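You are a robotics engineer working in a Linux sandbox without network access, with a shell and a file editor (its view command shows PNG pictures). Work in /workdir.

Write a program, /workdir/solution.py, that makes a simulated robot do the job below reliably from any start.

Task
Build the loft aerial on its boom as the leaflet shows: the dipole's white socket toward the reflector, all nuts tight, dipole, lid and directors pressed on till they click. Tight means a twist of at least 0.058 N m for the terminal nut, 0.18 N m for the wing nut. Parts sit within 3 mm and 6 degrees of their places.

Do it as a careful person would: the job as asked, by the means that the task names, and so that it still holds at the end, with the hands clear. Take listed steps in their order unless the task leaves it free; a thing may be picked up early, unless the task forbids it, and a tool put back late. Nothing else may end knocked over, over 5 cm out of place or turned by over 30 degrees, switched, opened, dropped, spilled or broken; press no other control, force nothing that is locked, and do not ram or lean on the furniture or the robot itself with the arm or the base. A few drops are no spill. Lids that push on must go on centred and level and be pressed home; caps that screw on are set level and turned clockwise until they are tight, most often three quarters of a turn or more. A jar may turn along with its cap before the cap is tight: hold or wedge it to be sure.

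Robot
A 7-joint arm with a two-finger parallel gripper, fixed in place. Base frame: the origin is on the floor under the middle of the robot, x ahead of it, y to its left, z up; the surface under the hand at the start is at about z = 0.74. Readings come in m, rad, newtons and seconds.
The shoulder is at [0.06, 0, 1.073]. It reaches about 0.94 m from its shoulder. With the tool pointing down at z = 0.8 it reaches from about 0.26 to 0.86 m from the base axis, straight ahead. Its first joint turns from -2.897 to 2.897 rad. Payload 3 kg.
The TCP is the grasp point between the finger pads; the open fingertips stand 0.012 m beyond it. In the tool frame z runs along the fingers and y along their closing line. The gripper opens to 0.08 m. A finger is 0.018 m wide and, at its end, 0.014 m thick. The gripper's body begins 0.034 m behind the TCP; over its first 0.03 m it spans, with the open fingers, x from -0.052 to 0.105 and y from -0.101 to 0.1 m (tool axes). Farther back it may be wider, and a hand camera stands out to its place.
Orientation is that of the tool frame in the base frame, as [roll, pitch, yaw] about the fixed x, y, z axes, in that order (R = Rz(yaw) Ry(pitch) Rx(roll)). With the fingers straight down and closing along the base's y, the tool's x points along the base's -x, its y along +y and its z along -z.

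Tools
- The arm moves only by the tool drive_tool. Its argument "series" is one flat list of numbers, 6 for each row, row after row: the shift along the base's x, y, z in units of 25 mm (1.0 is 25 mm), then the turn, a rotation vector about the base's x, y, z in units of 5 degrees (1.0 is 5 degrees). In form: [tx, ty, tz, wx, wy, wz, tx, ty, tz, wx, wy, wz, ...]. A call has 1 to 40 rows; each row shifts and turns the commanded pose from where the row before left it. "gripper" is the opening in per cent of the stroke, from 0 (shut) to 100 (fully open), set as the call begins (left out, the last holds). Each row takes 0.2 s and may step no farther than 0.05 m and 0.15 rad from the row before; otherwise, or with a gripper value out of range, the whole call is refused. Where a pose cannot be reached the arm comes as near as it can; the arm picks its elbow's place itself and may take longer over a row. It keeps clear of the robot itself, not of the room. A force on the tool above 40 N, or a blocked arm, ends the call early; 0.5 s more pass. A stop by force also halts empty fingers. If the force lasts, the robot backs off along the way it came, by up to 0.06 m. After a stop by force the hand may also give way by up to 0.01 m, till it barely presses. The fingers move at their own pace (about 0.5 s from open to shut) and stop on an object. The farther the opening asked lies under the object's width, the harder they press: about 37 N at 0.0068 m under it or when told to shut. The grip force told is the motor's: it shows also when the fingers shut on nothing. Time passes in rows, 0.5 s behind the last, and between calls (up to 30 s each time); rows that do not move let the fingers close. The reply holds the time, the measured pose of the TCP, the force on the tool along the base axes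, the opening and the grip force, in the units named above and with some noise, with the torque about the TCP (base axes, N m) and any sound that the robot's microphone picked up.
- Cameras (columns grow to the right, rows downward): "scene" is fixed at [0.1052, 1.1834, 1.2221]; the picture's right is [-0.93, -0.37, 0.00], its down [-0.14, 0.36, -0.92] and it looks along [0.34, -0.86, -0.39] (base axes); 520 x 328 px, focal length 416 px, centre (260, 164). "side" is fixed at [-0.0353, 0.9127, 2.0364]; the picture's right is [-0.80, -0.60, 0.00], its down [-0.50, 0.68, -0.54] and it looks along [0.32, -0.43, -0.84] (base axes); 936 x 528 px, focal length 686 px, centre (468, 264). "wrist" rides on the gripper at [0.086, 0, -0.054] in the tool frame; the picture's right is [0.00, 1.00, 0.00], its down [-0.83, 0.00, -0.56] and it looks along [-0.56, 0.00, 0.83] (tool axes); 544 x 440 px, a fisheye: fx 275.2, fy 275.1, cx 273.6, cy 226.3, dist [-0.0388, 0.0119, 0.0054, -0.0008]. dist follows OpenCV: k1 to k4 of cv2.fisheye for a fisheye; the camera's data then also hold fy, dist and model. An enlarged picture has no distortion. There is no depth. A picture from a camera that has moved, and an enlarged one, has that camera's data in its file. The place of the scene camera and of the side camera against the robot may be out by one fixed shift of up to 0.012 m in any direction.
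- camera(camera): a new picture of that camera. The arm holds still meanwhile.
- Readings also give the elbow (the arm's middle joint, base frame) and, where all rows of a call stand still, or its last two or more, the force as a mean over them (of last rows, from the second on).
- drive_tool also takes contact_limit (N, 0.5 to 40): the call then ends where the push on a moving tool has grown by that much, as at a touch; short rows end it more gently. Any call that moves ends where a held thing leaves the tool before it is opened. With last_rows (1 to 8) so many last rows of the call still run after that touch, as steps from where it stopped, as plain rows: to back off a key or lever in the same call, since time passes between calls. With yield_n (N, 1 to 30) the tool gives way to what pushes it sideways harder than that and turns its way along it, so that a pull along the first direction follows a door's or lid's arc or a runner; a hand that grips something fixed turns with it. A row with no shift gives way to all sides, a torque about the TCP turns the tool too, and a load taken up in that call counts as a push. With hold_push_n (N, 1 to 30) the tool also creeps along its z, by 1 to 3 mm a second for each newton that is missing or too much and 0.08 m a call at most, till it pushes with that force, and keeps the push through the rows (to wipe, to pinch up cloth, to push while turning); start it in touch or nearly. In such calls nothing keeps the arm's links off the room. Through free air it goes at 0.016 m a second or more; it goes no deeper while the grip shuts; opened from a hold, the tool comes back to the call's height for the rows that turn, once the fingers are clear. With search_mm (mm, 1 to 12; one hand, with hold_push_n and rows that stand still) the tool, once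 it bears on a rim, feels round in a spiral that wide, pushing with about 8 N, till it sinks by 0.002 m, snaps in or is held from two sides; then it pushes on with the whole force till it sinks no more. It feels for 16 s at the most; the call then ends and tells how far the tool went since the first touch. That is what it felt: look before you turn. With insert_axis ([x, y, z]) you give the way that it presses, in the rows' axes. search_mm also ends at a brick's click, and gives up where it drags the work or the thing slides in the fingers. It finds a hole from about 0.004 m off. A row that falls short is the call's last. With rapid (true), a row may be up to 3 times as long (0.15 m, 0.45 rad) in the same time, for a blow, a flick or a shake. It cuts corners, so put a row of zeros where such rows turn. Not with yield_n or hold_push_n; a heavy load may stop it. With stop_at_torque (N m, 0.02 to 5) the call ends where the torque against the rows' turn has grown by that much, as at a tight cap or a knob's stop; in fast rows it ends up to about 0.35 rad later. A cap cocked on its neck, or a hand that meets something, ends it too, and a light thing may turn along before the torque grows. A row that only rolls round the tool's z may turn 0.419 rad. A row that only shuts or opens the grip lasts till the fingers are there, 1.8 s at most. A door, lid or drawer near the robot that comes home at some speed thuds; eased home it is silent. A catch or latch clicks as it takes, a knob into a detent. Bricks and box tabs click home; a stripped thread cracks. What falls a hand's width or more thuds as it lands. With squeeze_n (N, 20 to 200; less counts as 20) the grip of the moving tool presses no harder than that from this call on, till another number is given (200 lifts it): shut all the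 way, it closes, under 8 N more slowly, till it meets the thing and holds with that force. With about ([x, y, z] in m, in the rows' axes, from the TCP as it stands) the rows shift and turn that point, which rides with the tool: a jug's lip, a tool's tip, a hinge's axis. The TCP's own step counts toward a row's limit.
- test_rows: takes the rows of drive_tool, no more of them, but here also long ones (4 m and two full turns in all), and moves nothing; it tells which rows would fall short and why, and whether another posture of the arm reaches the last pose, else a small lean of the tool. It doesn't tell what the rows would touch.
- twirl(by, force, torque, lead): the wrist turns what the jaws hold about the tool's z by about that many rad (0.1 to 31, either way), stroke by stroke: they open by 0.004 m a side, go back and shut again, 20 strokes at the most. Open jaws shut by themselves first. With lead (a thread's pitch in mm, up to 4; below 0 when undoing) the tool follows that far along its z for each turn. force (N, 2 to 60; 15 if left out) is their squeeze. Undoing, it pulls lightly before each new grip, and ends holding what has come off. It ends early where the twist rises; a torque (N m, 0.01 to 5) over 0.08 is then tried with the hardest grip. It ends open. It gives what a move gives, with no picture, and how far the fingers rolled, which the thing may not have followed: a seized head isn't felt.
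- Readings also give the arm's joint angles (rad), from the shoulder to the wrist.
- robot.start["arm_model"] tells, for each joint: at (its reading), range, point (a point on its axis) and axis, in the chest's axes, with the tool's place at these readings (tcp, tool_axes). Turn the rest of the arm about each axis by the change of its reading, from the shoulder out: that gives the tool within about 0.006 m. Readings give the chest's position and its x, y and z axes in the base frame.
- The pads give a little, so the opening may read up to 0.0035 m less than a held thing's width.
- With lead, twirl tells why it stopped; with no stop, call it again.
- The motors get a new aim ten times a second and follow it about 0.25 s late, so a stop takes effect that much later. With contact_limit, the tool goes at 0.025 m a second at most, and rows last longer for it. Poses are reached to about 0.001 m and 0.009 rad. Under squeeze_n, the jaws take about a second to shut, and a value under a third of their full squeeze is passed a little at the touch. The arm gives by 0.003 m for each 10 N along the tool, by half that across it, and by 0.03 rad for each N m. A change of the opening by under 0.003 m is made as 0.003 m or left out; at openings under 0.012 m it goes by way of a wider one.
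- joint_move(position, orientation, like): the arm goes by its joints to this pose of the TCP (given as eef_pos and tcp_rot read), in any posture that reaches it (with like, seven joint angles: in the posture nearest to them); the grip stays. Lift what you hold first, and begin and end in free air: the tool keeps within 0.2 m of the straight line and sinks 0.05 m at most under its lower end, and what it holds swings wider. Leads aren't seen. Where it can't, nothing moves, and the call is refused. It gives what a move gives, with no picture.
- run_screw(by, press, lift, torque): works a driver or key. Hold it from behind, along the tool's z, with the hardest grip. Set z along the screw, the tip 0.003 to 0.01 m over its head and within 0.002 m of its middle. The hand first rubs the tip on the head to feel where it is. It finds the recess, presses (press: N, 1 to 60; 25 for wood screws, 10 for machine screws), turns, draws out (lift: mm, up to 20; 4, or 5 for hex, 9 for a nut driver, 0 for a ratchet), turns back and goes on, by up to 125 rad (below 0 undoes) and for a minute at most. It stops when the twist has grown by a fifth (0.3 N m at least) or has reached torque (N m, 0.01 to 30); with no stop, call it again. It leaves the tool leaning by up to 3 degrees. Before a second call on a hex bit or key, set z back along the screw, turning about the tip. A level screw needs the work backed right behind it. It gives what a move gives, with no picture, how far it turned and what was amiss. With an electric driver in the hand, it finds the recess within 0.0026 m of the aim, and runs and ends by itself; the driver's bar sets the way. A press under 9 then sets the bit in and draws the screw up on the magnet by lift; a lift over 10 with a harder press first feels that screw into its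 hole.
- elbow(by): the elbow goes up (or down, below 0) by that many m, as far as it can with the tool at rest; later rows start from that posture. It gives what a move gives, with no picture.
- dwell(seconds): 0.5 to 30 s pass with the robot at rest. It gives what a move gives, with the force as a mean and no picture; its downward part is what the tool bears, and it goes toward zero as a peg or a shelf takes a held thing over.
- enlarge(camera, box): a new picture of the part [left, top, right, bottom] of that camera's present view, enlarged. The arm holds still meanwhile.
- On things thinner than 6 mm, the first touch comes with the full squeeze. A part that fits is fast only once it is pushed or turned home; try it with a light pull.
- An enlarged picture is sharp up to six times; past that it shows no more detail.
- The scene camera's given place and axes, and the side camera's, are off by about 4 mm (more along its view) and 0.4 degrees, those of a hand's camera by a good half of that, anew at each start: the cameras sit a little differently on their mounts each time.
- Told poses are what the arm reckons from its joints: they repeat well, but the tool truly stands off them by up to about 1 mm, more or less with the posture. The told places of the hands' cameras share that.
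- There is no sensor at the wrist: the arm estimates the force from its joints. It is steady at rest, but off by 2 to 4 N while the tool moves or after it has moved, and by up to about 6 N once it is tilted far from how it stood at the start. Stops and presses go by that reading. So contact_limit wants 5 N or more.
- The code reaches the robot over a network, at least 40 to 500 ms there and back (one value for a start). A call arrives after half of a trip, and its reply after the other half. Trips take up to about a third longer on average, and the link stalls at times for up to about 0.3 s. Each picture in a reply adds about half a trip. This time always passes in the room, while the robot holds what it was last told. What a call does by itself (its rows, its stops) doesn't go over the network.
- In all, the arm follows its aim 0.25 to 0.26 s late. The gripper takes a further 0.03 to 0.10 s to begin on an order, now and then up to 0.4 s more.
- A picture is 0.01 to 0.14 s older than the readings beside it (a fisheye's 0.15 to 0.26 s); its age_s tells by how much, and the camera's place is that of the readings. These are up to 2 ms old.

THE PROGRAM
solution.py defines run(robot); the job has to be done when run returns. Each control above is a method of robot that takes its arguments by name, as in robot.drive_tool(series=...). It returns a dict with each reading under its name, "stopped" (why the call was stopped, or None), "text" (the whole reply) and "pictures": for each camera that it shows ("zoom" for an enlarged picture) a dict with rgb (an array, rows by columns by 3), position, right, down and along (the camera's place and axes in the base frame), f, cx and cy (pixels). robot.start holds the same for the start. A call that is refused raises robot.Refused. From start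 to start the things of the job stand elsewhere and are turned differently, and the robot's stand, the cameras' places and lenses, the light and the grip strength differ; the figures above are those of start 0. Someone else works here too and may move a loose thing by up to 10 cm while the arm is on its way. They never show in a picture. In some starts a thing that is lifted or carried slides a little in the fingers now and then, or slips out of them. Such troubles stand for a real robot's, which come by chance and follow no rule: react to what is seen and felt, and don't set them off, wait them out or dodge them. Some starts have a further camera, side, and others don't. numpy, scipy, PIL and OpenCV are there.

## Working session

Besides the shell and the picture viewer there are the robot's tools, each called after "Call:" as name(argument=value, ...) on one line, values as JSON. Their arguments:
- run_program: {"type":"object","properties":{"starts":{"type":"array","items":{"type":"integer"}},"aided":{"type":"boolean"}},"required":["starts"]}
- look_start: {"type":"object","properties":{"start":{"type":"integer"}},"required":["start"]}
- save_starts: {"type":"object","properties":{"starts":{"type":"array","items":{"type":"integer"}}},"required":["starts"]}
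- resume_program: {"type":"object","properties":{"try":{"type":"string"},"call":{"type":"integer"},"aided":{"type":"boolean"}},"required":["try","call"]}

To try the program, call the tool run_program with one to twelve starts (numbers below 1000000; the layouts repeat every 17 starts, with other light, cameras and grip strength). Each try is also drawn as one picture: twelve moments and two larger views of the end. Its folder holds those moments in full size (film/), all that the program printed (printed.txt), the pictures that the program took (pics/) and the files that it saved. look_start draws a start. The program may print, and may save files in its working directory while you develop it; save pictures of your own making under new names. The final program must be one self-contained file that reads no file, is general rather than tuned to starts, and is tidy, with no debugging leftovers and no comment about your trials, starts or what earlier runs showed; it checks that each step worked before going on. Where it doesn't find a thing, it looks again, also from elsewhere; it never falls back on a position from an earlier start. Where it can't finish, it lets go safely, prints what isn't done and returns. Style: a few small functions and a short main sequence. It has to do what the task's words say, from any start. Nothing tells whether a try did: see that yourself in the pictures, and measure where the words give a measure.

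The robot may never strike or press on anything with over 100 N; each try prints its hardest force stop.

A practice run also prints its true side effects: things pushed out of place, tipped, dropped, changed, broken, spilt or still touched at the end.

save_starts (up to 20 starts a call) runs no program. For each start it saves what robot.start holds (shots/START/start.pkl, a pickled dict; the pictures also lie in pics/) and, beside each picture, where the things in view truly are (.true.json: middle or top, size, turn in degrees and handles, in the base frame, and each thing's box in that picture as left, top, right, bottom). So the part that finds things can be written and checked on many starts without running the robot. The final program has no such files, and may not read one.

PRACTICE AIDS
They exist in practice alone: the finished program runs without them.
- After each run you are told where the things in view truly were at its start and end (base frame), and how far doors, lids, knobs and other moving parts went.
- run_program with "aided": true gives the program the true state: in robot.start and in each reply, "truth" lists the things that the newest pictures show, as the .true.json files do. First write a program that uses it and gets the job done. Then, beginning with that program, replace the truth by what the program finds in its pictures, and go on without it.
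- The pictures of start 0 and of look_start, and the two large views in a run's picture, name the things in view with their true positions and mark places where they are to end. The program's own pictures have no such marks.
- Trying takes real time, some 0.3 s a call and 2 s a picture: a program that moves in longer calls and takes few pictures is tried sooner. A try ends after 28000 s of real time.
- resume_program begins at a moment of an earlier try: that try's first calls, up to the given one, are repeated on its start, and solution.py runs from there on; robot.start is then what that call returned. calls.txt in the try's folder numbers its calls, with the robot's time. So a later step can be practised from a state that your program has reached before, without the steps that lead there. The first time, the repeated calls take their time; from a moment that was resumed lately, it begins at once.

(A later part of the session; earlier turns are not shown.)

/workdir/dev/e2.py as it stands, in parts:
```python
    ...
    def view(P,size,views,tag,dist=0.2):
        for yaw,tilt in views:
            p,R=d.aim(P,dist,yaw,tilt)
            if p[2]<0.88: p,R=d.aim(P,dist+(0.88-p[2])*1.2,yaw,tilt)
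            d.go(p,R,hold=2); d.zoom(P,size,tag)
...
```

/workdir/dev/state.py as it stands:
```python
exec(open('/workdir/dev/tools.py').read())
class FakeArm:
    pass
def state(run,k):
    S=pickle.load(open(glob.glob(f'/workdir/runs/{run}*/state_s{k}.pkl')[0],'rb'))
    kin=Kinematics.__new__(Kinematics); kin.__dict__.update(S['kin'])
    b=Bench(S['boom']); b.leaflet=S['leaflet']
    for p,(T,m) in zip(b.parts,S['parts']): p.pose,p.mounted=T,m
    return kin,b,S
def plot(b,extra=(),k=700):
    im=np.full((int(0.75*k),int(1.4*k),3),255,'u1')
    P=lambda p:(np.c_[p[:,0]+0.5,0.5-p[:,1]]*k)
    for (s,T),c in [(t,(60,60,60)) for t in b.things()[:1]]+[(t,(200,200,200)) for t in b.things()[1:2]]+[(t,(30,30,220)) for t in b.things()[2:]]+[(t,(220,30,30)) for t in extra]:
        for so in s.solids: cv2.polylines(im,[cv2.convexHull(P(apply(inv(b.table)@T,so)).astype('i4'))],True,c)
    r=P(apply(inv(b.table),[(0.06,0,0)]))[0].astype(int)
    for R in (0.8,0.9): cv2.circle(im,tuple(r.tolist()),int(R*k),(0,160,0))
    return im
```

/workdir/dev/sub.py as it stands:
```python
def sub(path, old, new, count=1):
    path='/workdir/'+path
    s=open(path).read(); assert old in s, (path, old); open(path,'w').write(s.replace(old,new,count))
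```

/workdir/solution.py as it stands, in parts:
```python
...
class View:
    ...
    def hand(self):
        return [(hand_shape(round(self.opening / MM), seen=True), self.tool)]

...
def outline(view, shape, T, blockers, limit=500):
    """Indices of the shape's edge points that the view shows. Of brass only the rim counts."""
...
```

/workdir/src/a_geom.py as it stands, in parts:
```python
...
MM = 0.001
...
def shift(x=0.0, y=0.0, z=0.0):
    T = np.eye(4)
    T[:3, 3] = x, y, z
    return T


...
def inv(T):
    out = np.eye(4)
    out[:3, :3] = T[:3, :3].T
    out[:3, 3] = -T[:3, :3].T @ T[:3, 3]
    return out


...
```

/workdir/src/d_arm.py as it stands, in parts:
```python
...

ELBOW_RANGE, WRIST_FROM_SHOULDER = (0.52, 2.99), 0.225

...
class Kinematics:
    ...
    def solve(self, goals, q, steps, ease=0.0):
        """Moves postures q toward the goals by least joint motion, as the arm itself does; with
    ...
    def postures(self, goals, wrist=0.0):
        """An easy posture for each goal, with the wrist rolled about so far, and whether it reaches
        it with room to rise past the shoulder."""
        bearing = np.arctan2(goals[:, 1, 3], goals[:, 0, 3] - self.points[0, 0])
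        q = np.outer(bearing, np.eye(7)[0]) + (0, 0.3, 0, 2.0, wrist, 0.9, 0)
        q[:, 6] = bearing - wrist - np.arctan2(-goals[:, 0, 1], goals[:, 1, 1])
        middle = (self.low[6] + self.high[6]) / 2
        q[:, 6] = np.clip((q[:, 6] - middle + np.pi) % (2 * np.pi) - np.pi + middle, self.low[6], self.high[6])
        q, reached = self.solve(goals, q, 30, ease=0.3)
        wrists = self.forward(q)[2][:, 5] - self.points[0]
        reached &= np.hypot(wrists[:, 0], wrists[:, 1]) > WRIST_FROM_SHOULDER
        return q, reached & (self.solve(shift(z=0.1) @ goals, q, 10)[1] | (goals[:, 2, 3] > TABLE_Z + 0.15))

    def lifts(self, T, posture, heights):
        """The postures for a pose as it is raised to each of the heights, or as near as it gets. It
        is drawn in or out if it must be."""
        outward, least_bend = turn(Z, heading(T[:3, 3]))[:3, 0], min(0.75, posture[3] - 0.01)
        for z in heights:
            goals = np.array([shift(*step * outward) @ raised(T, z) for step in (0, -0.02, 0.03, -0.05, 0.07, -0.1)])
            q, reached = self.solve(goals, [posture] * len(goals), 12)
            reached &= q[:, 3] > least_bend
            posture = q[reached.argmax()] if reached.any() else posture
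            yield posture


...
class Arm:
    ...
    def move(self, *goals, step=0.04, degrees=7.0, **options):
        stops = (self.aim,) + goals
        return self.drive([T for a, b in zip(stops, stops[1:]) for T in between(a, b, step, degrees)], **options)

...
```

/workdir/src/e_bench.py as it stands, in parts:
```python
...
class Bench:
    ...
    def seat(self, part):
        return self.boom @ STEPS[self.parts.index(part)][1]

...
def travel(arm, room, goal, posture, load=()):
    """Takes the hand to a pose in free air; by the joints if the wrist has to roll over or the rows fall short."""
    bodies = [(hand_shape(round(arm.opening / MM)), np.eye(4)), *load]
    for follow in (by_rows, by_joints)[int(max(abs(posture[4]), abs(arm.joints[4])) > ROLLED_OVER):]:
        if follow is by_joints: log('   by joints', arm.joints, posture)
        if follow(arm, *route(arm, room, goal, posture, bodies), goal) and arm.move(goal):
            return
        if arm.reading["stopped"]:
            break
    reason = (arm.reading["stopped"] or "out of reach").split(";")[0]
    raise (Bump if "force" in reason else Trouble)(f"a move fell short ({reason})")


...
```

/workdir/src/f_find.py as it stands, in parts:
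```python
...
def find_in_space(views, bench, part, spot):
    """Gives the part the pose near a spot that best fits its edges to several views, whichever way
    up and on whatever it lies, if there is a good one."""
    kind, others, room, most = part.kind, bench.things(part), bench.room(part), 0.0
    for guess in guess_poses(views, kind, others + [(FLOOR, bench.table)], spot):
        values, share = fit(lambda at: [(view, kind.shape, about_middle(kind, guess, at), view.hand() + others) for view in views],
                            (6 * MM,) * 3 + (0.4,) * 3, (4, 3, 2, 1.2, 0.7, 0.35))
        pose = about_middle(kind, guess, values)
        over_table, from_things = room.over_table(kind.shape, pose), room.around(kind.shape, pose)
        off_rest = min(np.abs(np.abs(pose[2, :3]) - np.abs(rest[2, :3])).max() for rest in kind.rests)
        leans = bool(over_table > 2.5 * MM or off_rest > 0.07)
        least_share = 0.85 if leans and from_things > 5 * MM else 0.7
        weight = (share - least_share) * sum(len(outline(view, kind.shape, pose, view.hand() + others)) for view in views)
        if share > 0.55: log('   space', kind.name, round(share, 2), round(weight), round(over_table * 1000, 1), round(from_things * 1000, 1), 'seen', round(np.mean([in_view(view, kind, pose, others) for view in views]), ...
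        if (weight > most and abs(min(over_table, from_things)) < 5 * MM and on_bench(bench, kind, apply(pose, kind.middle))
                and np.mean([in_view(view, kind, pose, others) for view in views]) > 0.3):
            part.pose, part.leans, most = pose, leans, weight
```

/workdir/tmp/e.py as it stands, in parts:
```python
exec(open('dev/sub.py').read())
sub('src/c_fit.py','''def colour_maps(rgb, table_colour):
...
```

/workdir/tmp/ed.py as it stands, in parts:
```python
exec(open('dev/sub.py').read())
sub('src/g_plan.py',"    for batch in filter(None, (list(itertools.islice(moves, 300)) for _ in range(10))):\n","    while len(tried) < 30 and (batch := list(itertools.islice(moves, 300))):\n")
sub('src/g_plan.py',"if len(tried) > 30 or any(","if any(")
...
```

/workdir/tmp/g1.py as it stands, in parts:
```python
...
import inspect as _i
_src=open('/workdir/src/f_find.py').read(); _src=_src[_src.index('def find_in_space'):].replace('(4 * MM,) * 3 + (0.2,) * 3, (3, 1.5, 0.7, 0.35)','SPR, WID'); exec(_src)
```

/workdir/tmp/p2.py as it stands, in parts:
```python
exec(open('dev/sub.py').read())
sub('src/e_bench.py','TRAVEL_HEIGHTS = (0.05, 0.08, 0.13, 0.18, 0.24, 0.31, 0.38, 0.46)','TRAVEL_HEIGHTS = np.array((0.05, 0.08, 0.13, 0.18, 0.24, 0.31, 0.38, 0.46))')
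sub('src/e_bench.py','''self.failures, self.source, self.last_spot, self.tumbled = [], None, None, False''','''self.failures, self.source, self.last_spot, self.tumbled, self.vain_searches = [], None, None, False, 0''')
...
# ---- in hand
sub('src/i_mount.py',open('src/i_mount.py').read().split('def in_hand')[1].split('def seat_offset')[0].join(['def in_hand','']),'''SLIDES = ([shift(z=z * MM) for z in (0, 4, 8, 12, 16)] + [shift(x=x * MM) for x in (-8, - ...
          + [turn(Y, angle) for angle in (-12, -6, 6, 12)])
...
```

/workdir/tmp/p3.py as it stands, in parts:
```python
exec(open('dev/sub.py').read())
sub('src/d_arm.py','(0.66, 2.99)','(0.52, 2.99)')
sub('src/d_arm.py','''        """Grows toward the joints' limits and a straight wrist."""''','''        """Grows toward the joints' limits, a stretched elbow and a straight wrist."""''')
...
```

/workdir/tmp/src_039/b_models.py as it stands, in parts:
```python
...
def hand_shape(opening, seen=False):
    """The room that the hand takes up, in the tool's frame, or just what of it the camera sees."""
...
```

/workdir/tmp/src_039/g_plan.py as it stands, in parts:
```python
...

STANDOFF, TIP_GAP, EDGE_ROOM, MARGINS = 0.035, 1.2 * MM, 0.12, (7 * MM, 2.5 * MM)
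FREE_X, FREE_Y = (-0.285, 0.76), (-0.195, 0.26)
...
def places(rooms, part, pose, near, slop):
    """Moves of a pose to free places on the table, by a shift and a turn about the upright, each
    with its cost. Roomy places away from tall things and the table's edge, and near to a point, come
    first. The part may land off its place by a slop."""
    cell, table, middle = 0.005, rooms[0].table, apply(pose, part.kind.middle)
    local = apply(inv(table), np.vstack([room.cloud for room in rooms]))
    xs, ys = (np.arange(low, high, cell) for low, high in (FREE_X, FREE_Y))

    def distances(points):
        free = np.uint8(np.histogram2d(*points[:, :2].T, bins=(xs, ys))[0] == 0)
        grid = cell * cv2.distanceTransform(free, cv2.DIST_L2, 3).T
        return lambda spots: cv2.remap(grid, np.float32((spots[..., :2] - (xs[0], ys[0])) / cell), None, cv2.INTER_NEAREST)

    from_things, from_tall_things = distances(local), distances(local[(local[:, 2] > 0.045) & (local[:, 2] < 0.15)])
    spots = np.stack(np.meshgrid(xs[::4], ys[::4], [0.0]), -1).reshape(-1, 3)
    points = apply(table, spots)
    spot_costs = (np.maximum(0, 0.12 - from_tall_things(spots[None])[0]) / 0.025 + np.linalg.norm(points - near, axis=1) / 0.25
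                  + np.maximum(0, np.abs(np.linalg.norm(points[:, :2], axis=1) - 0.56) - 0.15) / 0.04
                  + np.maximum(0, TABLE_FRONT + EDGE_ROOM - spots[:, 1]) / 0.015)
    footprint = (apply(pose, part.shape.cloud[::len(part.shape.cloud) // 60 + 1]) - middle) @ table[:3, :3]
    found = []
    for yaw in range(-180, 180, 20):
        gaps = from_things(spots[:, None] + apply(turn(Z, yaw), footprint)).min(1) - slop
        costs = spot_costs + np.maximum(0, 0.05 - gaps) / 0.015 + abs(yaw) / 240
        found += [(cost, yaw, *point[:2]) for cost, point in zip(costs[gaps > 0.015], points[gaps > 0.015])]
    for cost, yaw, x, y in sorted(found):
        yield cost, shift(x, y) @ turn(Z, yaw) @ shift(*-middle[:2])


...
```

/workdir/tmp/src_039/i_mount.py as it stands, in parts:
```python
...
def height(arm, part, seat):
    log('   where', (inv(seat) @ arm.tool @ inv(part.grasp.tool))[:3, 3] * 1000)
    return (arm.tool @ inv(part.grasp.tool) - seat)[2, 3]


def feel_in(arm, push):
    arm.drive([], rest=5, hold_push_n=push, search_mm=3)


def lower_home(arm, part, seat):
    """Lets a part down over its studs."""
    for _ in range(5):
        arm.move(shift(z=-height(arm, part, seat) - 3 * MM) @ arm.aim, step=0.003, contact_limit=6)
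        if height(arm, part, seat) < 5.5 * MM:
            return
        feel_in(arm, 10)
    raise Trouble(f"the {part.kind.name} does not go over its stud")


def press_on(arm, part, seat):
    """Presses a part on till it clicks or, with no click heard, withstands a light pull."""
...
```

```bash
cd /workdir; export OMP_NUM_THREADS=1; cat dev/t_plan.py | head -60; python3 - <<'EOF'
exec(open('dev/sub.py').read())
sub('src/d_arm.py','''        it with room to rise past the shoulder."""''','''        it with room to draw back and to rise past the shoulder."""''')
sub('src/d_arm.py','''        return q, reached & (self.solve(shift(z=0.1) @ goals, q, 10)[1]''','''        drawn_back, arrived = self.solve(goals @ shift(z=-0.025), q, 6)
        reached &= arrived & (drawn_back[:, 3] > LEAST_BEND)
        return q, reached & (self.solve(shift(z=0.1) @ goals, q, 10)[1]''')
sub('src/d_arm.py','ELBOW_RANGE, WRIST_FROM_SHOULDER = (0.52, 2.99), 0.225','ELBOW_RANGE, LEAST_BEND, WRIST_FROM_SHOULDER = (0.52, 2.99), 0.75, 0.225')
sub('src/d_arm.py','min(0.75, posture[3] - 0.01)','min(LEAST_BEND, posture[3] - 0.01)')
sub('src/e_bench.py','goal) and arm.move(goal):','goal) and arm.move(goal, **gently):')
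sub('src/e_bench.py','''    bodies = [(hand_shape(round(arm.opening / MM)), np.eye(4)), *load]
    for follow''','''    bodies, gently = [(hand_shape(round(arm.opening / MM)), np.eye(4)), *load], {"contact_limit": 15} if load else {}
    for follow''')
sub('src/g_plan.py','0.035, 1.2 * MM, 0.12, (7','0.035, 1.2 * MM, 0.17, (7')
sub('src/g_plan.py','spots[:, 1]) / 0.015)','spots[:, 1]) / 0.022)')
sub('src/i_mount.py','''        feel_in(arm, 10)
''','''        feel_in(arm, 10)
        if height(arm, part, seat) > 10 * MM:
            along_boom = (inv(seat) @ arm.tool @ inv(part.grasp.tool))[0, 3]
            arm.move(shift(z=2 * MM) @ arm.aim, shift(*2 * MM * Z - along_boom * seat[:3, 0]) @ arm.aim, contact_limit=6)
''')
EOF
(timeout 560 python3 dev/t_plan.py "range(0,17,2)" > tmp/a.txt & timeout 560 python3 dev/t_plan.py "range(1,17,2)" > tmp/b.txt; wait); sort -n tmp/a.txt tmp/b.txt | cut -c1-200
```

```text
exec(open('/workdir/dev/tools.py').read())
LAY=pickle.load(open('/workdir/tmp/layouts.pkl','rb'))
def make(n):
    L=LAY[n]; b=Bench(L['boom']); b.leaflet=L['leaflet']
    for name,T in L['parts']:
        next(p for p in b.parts if p.kind.name==name and p.pose is None).pose=T
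    return b,Kinematics(L['start'])
def lean(T): return round(np.degrees(np.arcsin(-T[2,0])))
def prep(kin,b,p,out,tag):
    r=plan_progress(kin,b,p)
    if r[0] is not p: tag='!!other:'+tag
    p,r=r
    if not r: out.append(f'!!{tag}FAIL {p.kind.name} {apply(inv(b.table),p.pose[:3,3])[:2].round(3)} up={upright(p.pose)}'); return False
    g,s,d,T=r
    side=np.linalg.norm(((s.laden[1]-s.laden[0])*[[1],[1],[0],[0]])[:3,3])
    out.append(f"{tag}{p.kind.name[:3]}{b.parts.index(p)}({lean(s.tool)}>{lean(d.tool)}{' rough' if g.hold.rough else ' h%d'%p.kind.holds.index(g.hold)}{' side%d'%(side*1000) if side>0 else ''}{' tight' if g.margin<0.005 else ''}{' tw%d'%g.hold.twist if g.hold.rough else ''})")
    p.pose=T; return True
def sim(n,rng=None):
    b,kin=make(n); out=[]; t=time.time(); ok=True
    if rng is not None:
        for p in rng.choice(b.parts,4,replace=False):
            for _ in range(50):
                a=rng.uniform(0,2*np.pi); d=rng.uniform(0.03,0.1); T=about_middle(p.kind,p.pose,np.r_[d*np.cos(a),d*np.sin(a),0,0,0,rng.normal(0,0.3)])
                q=apply(inv(b.table)@T,p.shape.corners)
                if b.room(p).around(p.shape,T)>0.008 and q[:,1].min()>-0.21 and q[:,1].max()<0.3 and np.linalg.norm(T[:2,3])<max(0.9,np.linalg.norm(p.pose[:2,3])): p.pose=T; break
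    for k,p in enumerate(b.parts):
        if p.kind in (REFLECTOR,DIPOLE,LONG,MEDIUM,SHORT) and k in (0,2,7):
            for o in b.parts[k+1:]:
                if not stays_in_reach(kin,b,o): prep(kin,b,o,out,'early:')
        for _ in range(7):
            m=next(filter(None,(plan_mount(kin,b,b.room(p),p,p.pose,mg) for mg in MARGINS)),None)
            if m: break
            if not prep(kin,b,p,out,''): break
        if not m: ok=False; out.append('!!NOMOUNT '+p.kind.name)
        p.pose=b.seat(p); p.mounted=True
    return ok,out,time.time()-t
if __name__=='__main__':
    for n in eval(sys.argv[1]):
        ok,out,t=sim(n%17,np.random.default_rng(n) if n>=17 else None)
        print(n,ok,len(out),round(t),' '.join(o for o in out if len(sys.argv)>2 or '!!' in o),flush=True)
def plot(b,extra=(),k=700):
    im=np.full((int(0.75*k),int(1.4*k),3),255,'u1')
    P=lambda p:(np.c_[p[:,0]+0.5,0.5-p[:,1]]*k)
    for (s,T),c in [(t,(60,60,60)) for t in b.things()[:1]]+[(t,(200,200,200)) for t in b.things()[1:2]]+[(t,(30,30,220)) for t in b.things()[2:]]+[(t,(220,30,30)) for t in extra]:
        for so in s.solids: cv2.polylines(im,[cv2.convexHull(P(apply(inv(b.table)@T,so)).astype('i4'))],True,c)
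    r=P(apply(inv(b.table),[(0.06,0,0)]))[0].astype(int)
    for R in (0.8,0.9): cv2.circle(im,tuple(r.tolist()),int(R*k),(0,160,0))
    return im
0 True 18 12 
1 True 13 8 
2 True 16 11 
3 True 19 14 
4 True 16 11 
5 True 15 13 
6 True 16 12 
7 True 19 26 
8 True 19 11 
9 True 15 10 
10 True 14 13 
11 True 18 11 
12 True 15 9 
13 True 19 21 
14 True 17 9 
15 True 16 10 
16 True 19 11 
```

```bash
cd /workdir; cat > tmp/x.py <<'EOF'
_f=find_in_space
def find_in_space(*a):
    _f(*a)
    for l in LOGGED:
        if l[0]=='   space' and l[2]>0.68: print(l)
EOF
python3 dev/t_space.py "[1,2]" tmp/x.py | cut -c1-200; grep -A1 "^ROUND 67\|^ROUND 76" runs/038_start253/log.txt | cut -c1-150;  grep "   space reflector" runs/038_start253/log.txt | sort -k3 -r | head -3
```

```text
('   space', 'reflector', 0.82, -87, np.float64(0.2), np.float64(17.1), 'seen', np.float64(1.0), '')
('   space', 'reflector', 0.7, -402, np.float64(1.0), np.float64(16.6), 'seen', np.float64(1.0), '')
('   space', 'reflector', 0.82, -90, np.float64(0.2), np.float64(17.1), 'seen', np.float64(1.0), '')
('   space', 'reflector', 0.82, -87, np.float64(0.2), np.float64(17.1), 'seen', np.float64(1.0), '')
('   space', 'reflector', 0.7, -401, np.float64(1.0), np.float64(16.6), 'seen', np.float64(1.0), '')
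('   space', 'reflector', 0.82, -88, np.float64(0.3), np.float64(17.1), 'seen', np.float64(1.0), '')
('   space', 'reflector', 0.82, -88, np.float64(0.2), np.float64(17.1), 'seen', np.float64(1.0), '')
('   space', 'reflector', 0.7, -403, np.float64(1.0), np.float64(16.6), 'seen', np.float64(1.0), '')
('   space', 'reflector', 0.7, -401, np.float64(1.1), np.float64(16.6), 'seen', np.float64(1.0), '')
('   space', 'reflector', 0.82, -89, np.float64(0.3), np.float64(17.1), 'seen', np.float64(1.0), '')
('   space', 'reflector', 0.79, -168, np.float64(0.1), np.float64(16.9), 'seen', np.float64(1.0), '')
('   space', 'reflector', 0.71, -392, np.float64(-28.4), np.float64(6.4), 'seen', np.float64(0.98), '')
('   space', 'reflector', 0.71, -397, np.float64(-28.3), np.float64(6.3), 'seen', np.float64(0.98), '')
1 253 reflector t 15 [0.82, 0.7, 0.82, 0.82, 0.7, 0.82, 0.82, 0.7, 0.7, 0.63, 0.82, 0.79, 0.71, 0.71] seen [np.float64(1.0)] None
('   space', 'reflector', 0.82, -95, np.float64(0.6), np.float64(16.8), 'seen', np.float64(1.0), '')
('   space', 'reflector', 0.69, -435, np.float64(1.2), np.float64(16.3), 'seen', np.float64(1.0), '')
('   space', 'reflector', 0.82, -96, np.float64(0.6), np.float64(16.8), 'seen', np.float64(1.0), '')
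('   space', 'reflector', 0.82, -96, np.float64(0.6), np.float64(16.8), 'seen', np.float64(1.0), '')
('   space', 'reflector', 0.82, -92, np.float64(0.6), np.float64(16.8), 'seen', np.float64(1.0), '')
('   space', 'reflector', 0.69, -430, np.float64(1.2), np.float64(16.3), 'seen', np.float64(1.0), '')
('   space', 'reflector', 0.82, -94, np.float64(0.6), np.float64(16.8), 'seen', np.float64(1.0), '')
('   space', 'reflector', 0.69, -428, np.float64(1.2), np.float64(16.3), 'seen', np.float64(1.0), '')
('   space', 'reflector', 0.71, -408, np.float64(-27.5), np.float64(5.9), 'seen', np.float64(0.99), '')
('   space', 'reflector', 0.74, -283, np.float64(-37.2), np.float64(16.7), 'seen', np.float64(1.0), '')
('   space', 'reflector', 0.74, -298, np.float64(-37.2), np.float64(16.7), 'seen', np.float64(1.0), '')
2 253 reflector t 14 [0.82, 0.69, 0.82, 0.82, 0.82, 0.69, 0.82, 0.69, 0.71, 0.74, 0.74] seen [np.float64(1.0)] None
ROUND 67 reflector  [true d [-18.4, 5.5, -17.8] tilt 60 yaw -9.0 vs -9.1]
   hyp [('ref', 90, 57, 74.4, 0.48, 0.53, 16.8), ('ref', 90, 57, 72.7, 0.4, 0.42, -36.4)]
--
ROUND 76 reflector LEANS [true d [-0.8, 1.2, 1.6] tilt 60 yaw -9.0 vs 170.8]
PREP reflector hold 1 twist 0.0 margin 0.007 lean -0.0 30.0 to [-0.1259, -0.1003] tilt [118.0, 88.0]
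   space reflector 0.69 243 1.2 0.6 [true d [-0.8, 1.2, 1.6] tilt 60 yaw -9.0 vs 170.8]
   space reflector 0.53 -175 -5.8 -0.9 [true d [4.6, 0.2, -2.3] tilt 60 yaw -9.0 vs 173.8]
   space reflector 0.51 -239 6.7 -1.0 [true d [-9.8, 1.5, -4.7] tilt 60 yaw -9.0 vs 170.5]
```

```bash
cd /workdir; python3 - <<'EOF'
exec(open('dev/sub.py').read())
sub('src/f_find.py','''        least_share = 0.85 if leans and from_things > 5 * MM else 0.7
        weight = (share - least_share) * sum(len(outline(view, kind.shape, pose, view.hand() + others)) for view in views)
''','''        seen_edges = sum(len(outline(view, kind.shape, pose, view.hand() + others)) for view in views)
        weight = (share - 0.7) * seen_edges - 15 * (leans and from_things > 5 * MM)
''')
EOF
python3 dev/t_space.py "[1]" | sed -E 's/\[0\.[0-9]+(, [01]\.[0-9]+)*\] seen/seen/'; cp -r src tmp/src_040; dev/build.sh dev/log.py dev/main.py; grep -n "truth" solution.py | head
```

```text
1 253 reflector t 13 seen [np.float64(1.0)] (array([0.058, 0.09 , 0.049]), 61, True)
2064 solution.py
2004:SKIP = ('time','eef_pos','tcp_rot','contact_force','wrist_torque','gripper_width','grip_force','joint angles','elbow','chest position','chest axes',"joints allow a turn about the tool's z of",'truth','mean force')
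2029:                LAST[:] = r.get('truth') or []
```

Call:
run_program(starts=[274,275,276,277,278,279,280,281,282,283,284,285], aided=true)

```text
start 274: the program ran to its end; ended at 2034 s after 872 calls; force stops 0; side effects: none; picture: runs/040_start274/film.png
truly, at the start (base frame, m): matching board middle [0.417, 0.592, 0.747], turned -107.0 degrees; reflector screen middle [-0.066, 0.815, 0.785], turned 142.0 degrees; long director middle [0.293, 0.369, 0.75], turned -114.0 degrees; long director middle [0.632, 0.354, 0.75], turned 51.0 degrees; medium director middle [0.477, 0.302, 0.75], turned -40.0 degrees; medium director middle [0.633, 0.241, 0.754], turned 48.0 degrees; short director middle [0.534, 0.179, 0.75], turned -124.0 degrees; short director middle [0.645, 0.288, 0.754], turned 45.0 degrees; short director middle [0.781, 0.497, 0.75], turned 86.0 degrees; folded dipole middle [0.149, 0.757, 0.758], turned 138.0 degrees; terminal nut middle [0.404, 0.477, 0.747], turned -133.0 degrees; terminal nut middle [0.455, 0.45, 0.747], turned 93.0 degrees; junction lid middle [0.284, 0.696, 0.755], turned 132.0 degrees; wing nut middle [0.153, 0.41, 0.747], turned 161.0 degrees; aerial leaflet middle [0.54, 0.72, 0.873], turned -34.0 degrees
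truly, at the end (base frame, m): matching board middle [0.238, 0.57, 0.843], turned -45.0 degrees; reflector screen middle [0.17, 0.636, 0.825], turned -45.0 degrees; long director middle [0.315, 0.491, 0.823], turned 135.0 degrees; long director middle [0.279, 0.527, 0.823], turned -45.0 degrees; medium director middle [0.35, 0.456, 0.823], turned -45.0 degrees; medium director middle [0.385, 0.421, 0.823], turned -45.0 degrees; short director middle [0.456, 0.35, 0.824], turned 135.0 degrees; short director middle [0.491, 0.315, 0.823], turned -45.0 degrees; short director middle [0.421, 0.385, 0.823], turned -45.0 degrees; folded dipole middle [0.232, 0.574, 0.826], turned -45.0 degrees; terminal nut middle [0.223, 0.556, 0.847], turned -84.0 degrees; junction lid middle [0.237, 0.569, 0.847], turned 134.0 degrees; wing nut middle [0.18, 0.626, 0.832], turned 105.0 degrees; aerial leaflet middle [0.54, 0.72, 0.873], turned -34.0 degrees
Starting again: the lid is not where it was.
The aerial is built.

start 275: the program ran to its end; ended at 2140 s after 920 calls; force stops 0; side effects: none; picture: runs/040_start275/film.png
truly, at the start (base frame, m): matching board middle [0.37, 0.529, 0.747], turned 139.0 degrees; reflector screen middle [0.081, 0.827, 0.785], turned -63.0 degrees; long director middle [0.624, 0.08, 0.75], turned -135.0 degrees; long director middle [0.722, 0.407, 0.75], turned -5.0 degrees; medium director middle [0.454, 0.193, 0.75], turned -41.0 degrees; medium director middle [0.709, 0.246, 0.75], turned -141.0 degrees; short director middle [0.264, 0.304, 0.75], turned -83.0 degrees; short director middle [0.494, 0.408, 0.75], turned -108.0 degrees; short director middle [0.597, -0.012, 0.75], turned -147.0 degrees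; folded dipole middle [0.079, 0.606, 0.758], turned -61.0 degrees; terminal nut middle [0.127, 0.458, 0.747], turned -92.0 degrees; terminal nut middle [0.531, 0.053, 0.747], turned 140.0 degrees; junction lid middle [0.214, 0.403, 0.755], turned 146.0 degrees; wing nut middle [0.35, 0.63, 0.747], turned -87.0 degrees
truly, at the end (base frame, m): matching board middle [0.238, 0.499, 0.843], turned 135.0 degrees; reflector screen middle [0.171, 0.564, 0.825], turned -45.0 degrees; long director middle [0.279, 0.456, 0.823], turned 135.0 degrees; long director middle [0.315, 0.421, 0.823], turned 135.0 degrees; medium director middle [0.35, 0.385, 0.823], turned -45.0 degrees; medium director middle [0.385, 0.35, 0.823], turned -45.0 degrees; short director middle [0.491, 0.244, 0.823], turned 135.0 degrees; short director middle [0.456, 0.279, 0.823], turned -45.0 degrees; short director middle [0.421, 0.315, 0.823], turned -45.0 degrees; folded dipole middle [0.232, 0.503, 0.826], turned -45.0 degrees; terminal nut middle [0.223, 0.485, 0.847], turned -65.0 degrees; terminal nut middle [0.25, 0.512, 0.847], turned 7.0 degrees; junction lid middle [0.237, 0.499, 0.847], turned -45.0 degrees; wing nut middle [0.18, 0.555, 0.832], turned -63.0 degrees; aerial leaflet middle [0.528, 0.653, 0.873], turned -48.0 degrees
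The aerial is built.

start 276: the program ran to its end; ended at 2304 s after 932 calls; force stops 0; side effects: none; picture: runs/040_start276/film.png
truly, at the start (base frame, m): matching board middle [0.407, 0.51, 0.747], turned -69.0 degrees; reflector screen middle [-0.04, 0.802, 0.785], turned 144.0 degrees; long director middle [0.596, 0.267, 0.754], turned 69.0 degrees; long director middle [0.471, 0.132, 0.75], turned -135.0 degrees; medium director middle [0.315, 0.267, 0.75], turned 37.0 degrees; medium director middle [0.567, 0.174, 0.75], turned 50.0 degrees; short director middle [0.43, 0.328, 0.754], turned 77.0 degrees; short director middle [0.677, 0.495, 0.75], turned -153.0 degrees; short director middle [0.351, 0.544, 0.75], turned 132.0 degrees; folded dipole middle [0.267, 0.691, 0.758], turned -125.0 degrees; terminal nut middle [0.202, 0.382, 0.747], turned -176.0 degrees; terminal nut middle [0.25, 0.527, 0.747], turned 94.0 degrees; junction lid middle [0.282, 0.411, 0.755], turned -154.0 degrees; wing nut middle [0.021, 0.587, 0.747], turned -161.0 degrees
truly, at the end (base frame, m): matching board middle [0.202, 0.605, 0.843], turned -45.0 degrees; reflector screen middle [0.135, 0.671, 0.825], turned -45.0 degrees; long director middle [0.244, 0.562, 0.823], turned -45.0 degrees; long director middle [0.279, 0.527, 0.823], turned 135.0 degrees; medium director middle [0.35, 0.456, 0.823], turned 135.0 degrees; medium director middle [0.314, 0.492, 0.824], turned 135.0 degrees; short director middle [0.385, 0.421, 0.823], turned -45.0 degrees; short director middle [0.456, 0.35, 0.823], turned -45.0 degrees; short director middle [0.421, 0.386, 0.823], turned 135.0 degrees; folded dipole middle [0.196, 0.61, 0.826],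 turned -45.0 degrees; terminal nut middle [0.215, 0.618, 0.847], turned -105.0 degrees; terminal nut middle [0.188, 0.591, 0.847], turned -42.0 degrees; junction lid middle [0.201, 0.605, 0.847], turned 135.0 degrees; wing nut middle [0.145, 0.661, 0.832], turned 84.0 degrees
Starting again: the red director did not click.
The aerial is built.

start 277: the program ran to its end; ended at 2041 s after 894 calls; force stops 0; side effects: none; picture: runs/040_start277/film.png
truly, at the start (base frame, m): matching board middle [0.33, 0.56, 0.747], turned -15.0 degrees; reflector screen middle [-0.025, 0.671, 0.785], turned 47.0 degrees; long director middle [0.571, 0.116, 0.75], turned 55.0 degrees; long director middle [0.746, 0.324, 0.75], turned 178.0 degrees; medium director middle [0.485, 0.066, 0.754], turned 51.0 degrees; medium director middle [0.621, 0.247, 0.754], turned 29.0 degrees; short director middle [0.468, 0.24, 0.75], turned -44.0 degrees; short director middle [0.622, 0.413, 0.75], turned -26.0 degrees; short director middle [0.367, 0.304, 0.75], turned -74.0 degrees; folded dipole middle [0.173, 0.778, 0.758], turned -61.0 degrees; terminal nut middle [0.258, 0.338, 0.747], turned 103.0 degrees; terminal nut middle [0.372, 0.464, 0.747], turned -131.0 degrees; junction lid middle [0.315, 0.424, 0.755], turned -125.0 degrees; wing nut middle [0.108, 0.539, 0.747], turned 69.0 degrees
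truly, at the end (base frame, m): matching board middle [0.238, 0.569, 0.843], turned 135.0 degrees; reflector screen middle [0.171, 0.635, 0.825], turned -45.0 degrees; long director middle [0.279, 0.527, 0.823], turned -45.0 degrees; long director middle [0.314, 0.492, 0.823], turned -45.0 degrees; medium director middle [0.385, 0.421, 0.823], turned 135.0 degrees; medium director middle [0.35, 0.456, 0.823], turned -45.0 degrees; short director middle [0.421, 0.386, 0.823], turned -45.0 degrees; short director middle [0.491, 0.315, 0.823], turned 135.0 degrees; short director middle [0.456, 0.35, 0.823], turned 135.0 degrees; folded dipole middle [0.232, 0.574, 0.826], turned -45.0 degrees; terminal nut middle [0.25, 0.583, 0.847], turned 109.0 degrees; terminal nut middle [0.223, 0.556, 0.847], turned 128.0 degrees; junction lid middle [0.237, 0.569, 0.847], turned -45.0 degrees; wing nut middle [0.18, 0.626, 0.832], turned -116.0 degrees; aerial leaflet middle [0.505, 0.674, 0.873], turned -45.0 degrees
Starting again: the matching board is not where it was.
Starting again: the grip on the matching board missed.
Starting again: the grip on the matching board missed.
Starting again: the grip on the matching board missed.
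The aerial is built.

start 278: the program ran to its end; ended at 2145 s after 888 calls; force stops 0; side effects: none; picture: runs/040_start278/film.png
truly, at the start (base frame, m): matching board middle [0.415, 0.031, 0.747], turned -98.0 degrees; reflector screen middle [0.648, 0.531, 0.785], turned -98.0 degrees; long director middle [0.649, 0.047, 0.75], turned 31.0 degrees; long director middle [0.628, -0.316, 0.75], turned 1.0 degrees; medium director middle [0.4, -0.368, 0.75], turned 178.0 degrees; medium director middle [0.516, -0.321, 0.75], turned -3.0 degrees; short director middle [0.459, -0.331, 0.754], turned -2.0 degrees; short director middle [0.784, -0.221, 0.75], turned -124.0 degrees; short director middle [0.407, -0.175, 0.75], turned 176.0 degrees; folded dipole middle [0.644, 0.267, 0.758], turned 27.0 degrees; terminal nut middle [0.48, -0.124, 0.747], turned 121.0 degrees; terminal nut middle [0.651, -0.127, 0.747], turned -93.0 degrees; junction lid middle [0.429, 0.131, 0.755], turned 138.0 degrees; wing nut middle [0.474, 0.382, 0.747], turned 58.0 degrees
truly, at the end (base frame, m): matching board middle [0.569, 0.185, 0.843], turned -90.0 degrees; reflector screen middle [0.57, 0.278, 0.825], turned -90.0 degrees; long director middle [0.57, 0.125, 0.823], turned -90.0 degrees; long director middle [0.57, 0.075, 0.823], turned 90.0 degrees; medium director middle [0.57, -0.025, 0.823], turned 89.0 degrees; medium director middle [0.57, 0.025, 0.823], turned 90.0 degrees; short director middle [0.57, -0.075, 0.823], turned 90.0 degrees; short director middle [0.57, -0.125, 0.823], turned -90.0 degrees; short director middle [0.57, -0.175, 0.823], turned -90.0 degrees; folded dipole middle [0.57, 0.192, 0.826], turned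 -90.0 degrees; junction lid middle [0.57, 0.185, 0.847], turned 90.0 degrees; wing nut middle [0.57, 0.265, 0.832], turned 41.0 degrees
Starting again: the wing nut is not where it was.
The aerial is built.

start 279: the program ran to its end; ended at 2403 s after 1047 calls; force stops 3, the hardest at 43 N; side effects: none; picture: runs/040_start279/film.png
truly, at the start (base frame, m): matching board middle [0.442, 0.209, 0.747], turned -156.0 degrees; reflector screen middle [0.271, 0.706, 0.785], turned -21.0 degrees; long director middle [0.556, 0.015, 0.75], turned -140.0 degrees; long director middle [0.664, 0.224, 0.75], turned -131.0 degrees; medium director middle [0.593, -0.105, 0.75], turned 41.0 degrees; medium director middle [0.755, 0.004, 0.75], turned 33.0 degrees; short director middle [0.71, -0.053, 0.75], turned -144.0 degrees; short director middle [0.813, 0.035, 0.75], turned 46.0 degrees; short director middle [0.541, 0.174, 0.75], turned -39.0 degrees; folded dipole middle [0.268, 0.481, 0.758], turned 130.0 degrees; terminal nut middle [0.821, 0.157, 0.747], turned 109.0 degrees; terminal nut middle [0.581, 0.316, 0.747], turned -81.0 degrees; junction lid middle [0.463, 0.325, 0.755], turned -85.0 degrees; wing nut middle [0.449, 0.041, 0.747], turned 159.0 degrees
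truly, at the end (base frame, m): matching board middle [0.379, 0.357, 0.843], turned -45.0 degrees; reflector screen middle [0.311, 0.424, 0.825], turned -45.0 degrees; long director middle [0.421, 0.315, 0.823], turned 135.0 degrees; long director middle [0.456, 0.279, 0.823], turned 135.0 degrees; medium director middle [0.527, 0.209, 0.823], turned 135.0 degrees; medium director middle [0.491, 0.244, 0.823], turned 135.0 degrees; short director middle [0.598, 0.138, 0.824], turned 135.0 degrees; short director middle [0.633, 0.103, 0.823], turned 135.0 degrees; short director middle [0.562, 0.173, 0.823], turned 135.0 degrees; folded dipole middle [0.373, 0.362, 0.826], turned -45.0 degrees; terminal nut middle [0.365, 0.344, 0.847], turned 85.0 degrees; terminal nut middle [0.392, 0.371, 0.847], turned 74.0 degrees; junction lid middle [0.378, 0.357, 0.847], turned 135.0 degrees; wing nut middle [0.322, 0.414, 0.832], turned -96.0 degrees; aerial leaflet middle [0.711, 0.422, 0.873], turned -45.0 degrees
Starting again: the grip on the matching board missed.
Starting again: a move fell short (stopped in row 2: the force on the tool changed by as much as was asked).
The aerial is built.

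start 280: the program ran to its end; ended at 2234 s after 996 calls; force stops 0; side effects: none; picture: runs/040_start280/film.png
truly, at the start (base frame, m): matching board middle [0.324, 0.602, 0.747], turned 74.0 degrees; reflector screen middle [-0.022, 0.831, 0.785], turned 154.0 degrees; long director middle [0.614, 0.141, 0.75], turned 165.0 degrees; long director middle [0.824, 0.354, 0.75], turned 115.0 degrees; medium director middle [0.456, 0.088, 0.75], turned 54.0 degrees; medium director middle [0.256, 0.446, 0.75], turned 9.0 degrees; short director middle [0.514, 0.221, 0.75], turned 139.0 degrees; short director middle [0.554, 0.384, 0.75], turned 151.0 degrees; short director middle [0.36, 0.283, 0.75], turned -155.0 degrees; folded dipole middle [0.051, 0.724, 0.758], turned 141.0 degrees; terminal nut middle [0.085, 0.506, 0.747], turned -14.0 degrees; terminal nut middle [0.488, 0.264, 0.747], turned 113.0 degrees; junction lid middle [0.214, 0.713, 0.755], turned 43.0 degrees; wing nut middle [0.094, 0.583, 0.747], turned -84.0 degrees
truly, at the end (base frame, m): matching board middle [0.237, 0.569, 0.843], turned 135.0 degrees; reflector screen middle [0.171, 0.635, 0.825], turned -45.0 degrees; long director middle [0.315, 0.491, 0.823], turned 135.0 degrees; long director middle [0.279, 0.527, 0.823], turned -45.0 degrees; medium director middle [0.385, 0.421, 0.823], turned 134.0 degrees; medium director middle [0.35, 0.456, 0.823], turned -45.0 degrees; short director middle [0.421, 0.385, 0.823], turned 135.0 degrees; short director middle [0.456, 0.35, 0.823], turned -45.0 degrees; short director middle [0.491, 0.315, 0.823], turned 135.0 degrees; folded dipole middle [0.232, 0.574, 0.826], turned -45.0 degrees; terminal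 nut middle [0.223, 0.556, 0.847], turned 7.0 degrees; terminal nut middle [0.25, 0.583, 0.847], turned 2.0 degrees; junction lid middle [0.237, 0.569, 0.847], turned 135.0 degrees; wing nut middle [0.18, 0.626, 0.832], turned 59.0 degrees; aerial leaflet middle [0.55, 0.681, 0.873], turned -39.0 degrees
Starting again: the robot refused a move (it found no way there; nothing moved).
Starting again: the robot refused a move (it found no way there; nothing moved).
The aerial is built.

start 281: the program ran to its end; ended at 2343 s after 1051 calls; force stops 0; side effects: none; picture: runs/040_start281/film.png
truly, at the start (base frame, m): matching board middle [0.592, 0.094, 0.747], turned -68.0 degrees; reflector screen middle [0.474, 0.563, 0.785], turned -90.0 degrees; long director middle [0.516, -0.318, 0.75], turned -151.0 degrees; long director middle [0.657, -0.25, 0.75], turned -9.0 degrees; medium director middle [0.407, -0.268, 0.754], turned 6.0 degrees; medium director middle [0.592, -0.117, 0.75], turned -86.0 degrees; short director middle [0.59, -0.012, 0.75], turned 150.0 degrees; short director middle [0.608, -0.224, 0.754], turned 1.0 degrees; short director middle [0.409, -0.102, 0.75], turned -29.0 degrees; folded dipole middle [0.582, 0.383, 0.758], turned -161.0 degrees; terminal nut middle [0.442, 0.3, 0.747], turned 23.0 degrees; terminal nut middle [0.337, -0.079, 0.747], turned 84.0 degrees; junction lid middle [0.451, 0.097, 0.755], turned -108.0 degrees; wing nut middle [0.349, 0.25, 0.747], turned -9.0 degrees
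truly, at the end (base frame, m): matching board middle [0.52, 0.234, 0.843], turned -90.0 degrees; reflector screen middle [0.52, 0.328, 0.825], turned -90.0 degrees; long director middle [0.52, 0.125, 0.823], turned -90.0 degrees; long director middle [0.52, 0.175, 0.823], turned -90.0 degrees; medium director middle [0.52, 0.075, 0.823], turned 90.0 degrees; medium director middle [0.52, 0.025, 0.823], turned 90.0 degrees; short director middle [0.52, -0.125, 0.823], turned -91.0 degrees; short director middle [0.52, -0.025, 0.823], turned -91.0 degrees; short director middle [0.52, -0.075, 0.823], turned -90.0 degrees; folded dipole middle [0.52, 0.242, 0.826], turned -90.0 degrees; terminal nut middle [0.501, 0.235, 0.847], turned -180.0 degrees; terminal nut middle [0.539, 0.235, 0.847], turned 112.0 degrees; junction lid middle [0.52, 0.235, 0.847], turned 90.0 degrees; wing nut middle [0.52, 0.315, 0.832], turned -173.0 degrees; aerial leaflet middle [0.785, 0.082, 0.873], turned -91.0 degrees
Starting again: there is no clear way for the hand.
Starting again: a move fell short (stopped in row 5: the held thing left the tool).
Starting again: a move fell short (stopped in row 5: the held thing left the tool).
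The aerial is built.

start 282: the program ran to its end; ended at 2135 s after 874 calls; force stops 2, the hardest at 40 N; side effects: none; picture: runs/040_start282/film.png
truly, at the start (base frame, m): matching board middle [0.398, 0.57, 0.747], turned -17.0 degrees; reflector screen middle [-0.06, 0.82, 0.785], turned 115.0 degrees; long director middle [0.505, 0.169, 0.754], turned 25.0 degrees; long director middle [0.753, 0.383, 0.75], turned 149.0 degrees; medium director middle [0.452, 0.026, 0.75], turned -123.0 degrees; medium director middle [0.499, 0.282, 0.754], turned 46.0 degrees; short director middle [0.45, 0.464, 0.75], turned -40.0 degrees; short director middle [0.592, 0.265, 0.754], turned 43.0 degrees; short director middle [0.278, 0.253, 0.75], turned 102.0 degrees; folded dipole middle [0.052, 0.691, 0.758], turned 122.0 degrees; terminal nut middle [0.332, 0.145, 0.747], turned 129.0 degrees; terminal nut middle [0.291, 0.39, 0.747], turned 115.0 degrees; junction lid middle [0.266, 0.604, 0.755], turned 129.0 degrees; wing nut middle [0.248, 0.438, 0.747], turned 111.0 degrees
truly, at the end (base frame, m): matching board middle [0.167, 0.569, 0.843], turned 135.0 degrees; reflector screen middle [0.1, 0.635, 0.825], turned -45.0 degrees; long director middle [0.208, 0.527, 0.823], turned -45.0 degrees; long director middle [0.244, 0.492, 0.823], turned 135.0 degrees; medium director middle [0.314, 0.421, 0.823], turned 135.0 degrees; medium director middle [0.279, 0.456, 0.823], turned 135.0 degrees; short director middle [0.421, 0.315, 0.823], turned -45.0 degrees; short director middle [0.35, 0.386, 0.823], turned -45.0 degrees; short director middle [0.385, 0.35, 0.823], turned 135.0 degrees; folded dipole middle [0.161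, 0.574, 0.826], turned -45.0 degrees; terminal nut middle [0.153, 0.556, 0.847], turned 179.0 degrees; terminal nut middle [0.179, 0.583, 0.847], turned -25.0 degrees; junction lid middle [0.166, 0.569, 0.847], turned 135.0 degrees; wing nut middle [0.109, 0.626, 0.832], turned 59.0 degrees; aerial leaflet middle [0.51, 0.684, 0.873], turned -43.0 degrees
Starting again: the grip on the wing nut missed.
Starting again: the wing nut did not come up with the hand.
Starting again: there is no clear way for the hand.
The aerial is built.

start 283: the program ran to its end; ended at 2148 s after 905 calls; force stops 0; side effects: none; picture: runs/040_start283/film.png
truly, at the start (base frame, m): matching board middle [0.382, -0.485, 0.747], turned 139.0 degrees; reflector screen middle [0.361, 0.279, 0.785], turned -134.0 degrees; long director middle [0.477, -0.572, 0.754], turned 4.0 degrees; long director middle [0.662, -0.618, 0.75], turned -93.0 degrees; medium director middle [0.302, -0.52, 0.754], turned -5.0 degrees; medium director middle [0.531, -0.506, 0.75], turned 180.0 degrees; short director middle [0.387, -0.625, 0.75], turned -140.0 degrees; short director middle [0.363, -0.303, 0.75], turned -66.0 degrees; short director middle [0.647, -0.4, 0.75], turned 118.0 degrees; folded dipole middle [0.495, -0.089, 0.758], turned 164.0 degrees; terminal nut middle [0.515, -0.259, 0.747], turned 132.0 degrees; terminal nut middle [0.402, -0.409, 0.747], turned -128.0 degrees; junction lid middle [0.605, -0.256, 0.755], turned -10.0 degrees; wing nut middle [0.335, 0.013, 0.747], turned -111.0 degrees; aerial leaflet middle [0.77, -0.106, 0.873], turned -96.0 degrees
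truly, at the end (base frame, m): matching board middle [0.469, -0.065, 0.843], turned 90.0 degrees; reflector screen middle [0.47, 0.028, 0.825], turned -90.0 degrees; long director middle [0.47, -0.125, 0.823], turned -90.0 degrees; long director middle [0.47, -0.175, 0.823], turned 90.0 degrees; medium director middle [0.47, -0.225, 0.823], turned 90.0 degrees; medium director middle [0.47, -0.275, 0.823], turned -90.0 degrees; short director middle [0.47, -0.325, 0.823], turned -90.0 degrees; short director middle [0.47, -0.375, 0.823], turned -90.0 degrees; short director middle [0.47, -0.425, 0.824], turned 90.0 degrees; folded dipole middle [0.47, -0.058, 0.826], turned -90.0 degrees; terminal nut middle [0.489, -0.065, 0.847], turned 6.0 degrees; terminal nut middle [0.451, -0.065, 0.847], turned -150.0 degrees; junction lid middle [0.47, -0.065, 0.847], turned 90.0 degrees; wing nut middle [0.47, 0.015, 0.832], turned 40.0 degrees
The aerial is built.

start 284: the program ran to its end; ended at 2099 s after 897 calls; force stops 0; side effects: none; picture: runs/040_start284/film.png
truly, at the start (base frame, m): matching board middle [0.463, 0.367, 0.747], turned -83.0 degrees; reflector screen middle [0.132, 0.756, 0.785], turned 149.0 degrees; long director middle [0.559, -0.088, 0.75], turned -136.0 degrees; long director middle [0.787, 0.227, 0.75], turned -13.0 degrees; medium director middle [0.593, 0.106, 0.75], turned -135.0 degrees; medium director middle [0.655, 0.117, 0.754], turned 51.0 degrees; short director middle [0.589, 0.322, 0.75], turned -82.0 degrees; short director middle [0.714, 0.137, 0.75], turned -140.0 degrees; short director middle [0.5, 0.08, 0.754], turned 36.0 degrees; folded dipole middle [0.165, 0.598, 0.758], turned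 -44.0 degrees; terminal nut middle [0.466, 0.039, 0.747], turned 59.0 degrees; terminal nut middle [0.393, 0.204, 0.747], turned -77.0 degrees; junction lid middle [0.182, 0.337, 0.755], turned 21.0 degrees; wing nut middle [0.319, 0.386, 0.747], turned -31.0 degrees; aerial leaflet middle [0.575, 0.614, 0.873], turned -40.0 degrees
truly, at the end (base frame, m): matching board middle [0.306, 0.428, 0.843], turned -46.0 degrees; reflector screen middle [0.241, 0.494, 0.825], turned -45.0 degrees; long director middle [0.35, 0.386, 0.823], turned 135.0 degrees; long director middle [0.385, 0.35, 0.823], turned 135.0 degrees; medium director middle [0.456, 0.279, 0.823], turned -45.0 degrees; medium director middle [0.421, 0.315, 0.823], turned 135.0 degrees; short director middle [0.562, 0.173, 0.823], turned -45.0 degrees; short director middle [0.527, 0.209, 0.823], turned -45.0 degrees; short director middle [0.491, 0.244, 0.823], turned -46.0 degrees; folded dipole middle [0.302, 0.433, 0.826], turned -45.0 degrees; terminal nut middle [0.294, 0.415, 0.847], turned 152.0 degrees; terminal nut middle [0.321, 0.441, 0.847], turned -58.0 degrees; junction lid middle [0.307, 0.428, 0.847], turned -45.0 degrees; wing nut middle [0.251, 0.484, 0.832], turned 91.0 degrees
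The aerial is built.

start 285: the program ran to its end; ended at 2574 s after 1015 calls; force stops 0; side effects: none; picture: runs/040_start285/film.png
truly, at the start (base frame, m): matching board middle [0.64, 0.139, 0.747], turned -116.0 degrees; reflector screen middle [0.721, 0.631, 0.785], turned 112.0 degrees; long director middle [0.656, 0.012, 0.75], turned 34.0 degrees; long director middle [0.891, -0.323, 0.75], turned 162.0 degrees; medium director middle [0.553, -0.255, 0.75], turned -176.0 degrees; medium director middle [0.786, -0.307, 0.75], turned -157.0 degrees; short director middle [0.605, -0.19, 0.754], turned 0.0 degrees; short director middle [0.781, 0.118, 0.75], turned -158.0 degrees; short director middle [0.721, -0.12, 0.75], turned -106.0 degrees; folded dipole middle [0.714, 0.447, 0.758], turned 81.0 degrees; terminal nut middle [0.818, 0.244, 0.747], turned -174.0 degrees; terminal nut middle [0.674, -0.233, 0.747], turned -171.0 degrees; junction lid middle [0.611, 0.252, 0.755], turned 147.0 degrees; wing nut middle [0.536, 0.28, 0.747], turned -10.0 degrees
truly, at the end (base frame, m): matching board middle [0.72, 0.285, 0.843], turned -90.0 degrees; reflector screen middle [0.72, 0.378, 0.825], turned -90.0 degrees; long director middle [0.72, 0.225, 0.823], turned 90.0 degrees; long director middle [0.72, 0.175, 0.823], turned 90.0 degrees; medium director middle [0.72, 0.125, 0.823], turned 90.0 degrees; medium director middle [0.72, 0.075, 0.823], turned 90.0 degrees; short director middle [0.72, -0.025, 0.823], turned -90.0 degrees; short director middle [0.72, 0.025, 0.823], turned -90.0 degrees; short director middle [0.72, -0.075, 0.823], turned 90.0 degrees; folded dipole middle [0.72, 0.292, 0.826], turned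 -90.0 degrees; terminal nut middle [0.701, 0.285, 0.847], turned -68.0 degrees; junction lid middle [0.72, 0.285, 0.847], turned -90.0 degrees; wing nut middle [0.72, 0.365, 0.832], turned -141.0 degrees; aerial leaflet middle [0.997, 0.045, 0.873], turned -101.0 degrees
Starting again: the dipole did not come up with the hand.
Starting again: the dipole did not come up with the hand.
Starting again: there is no clear way for the hand.
The aerial is built.
```

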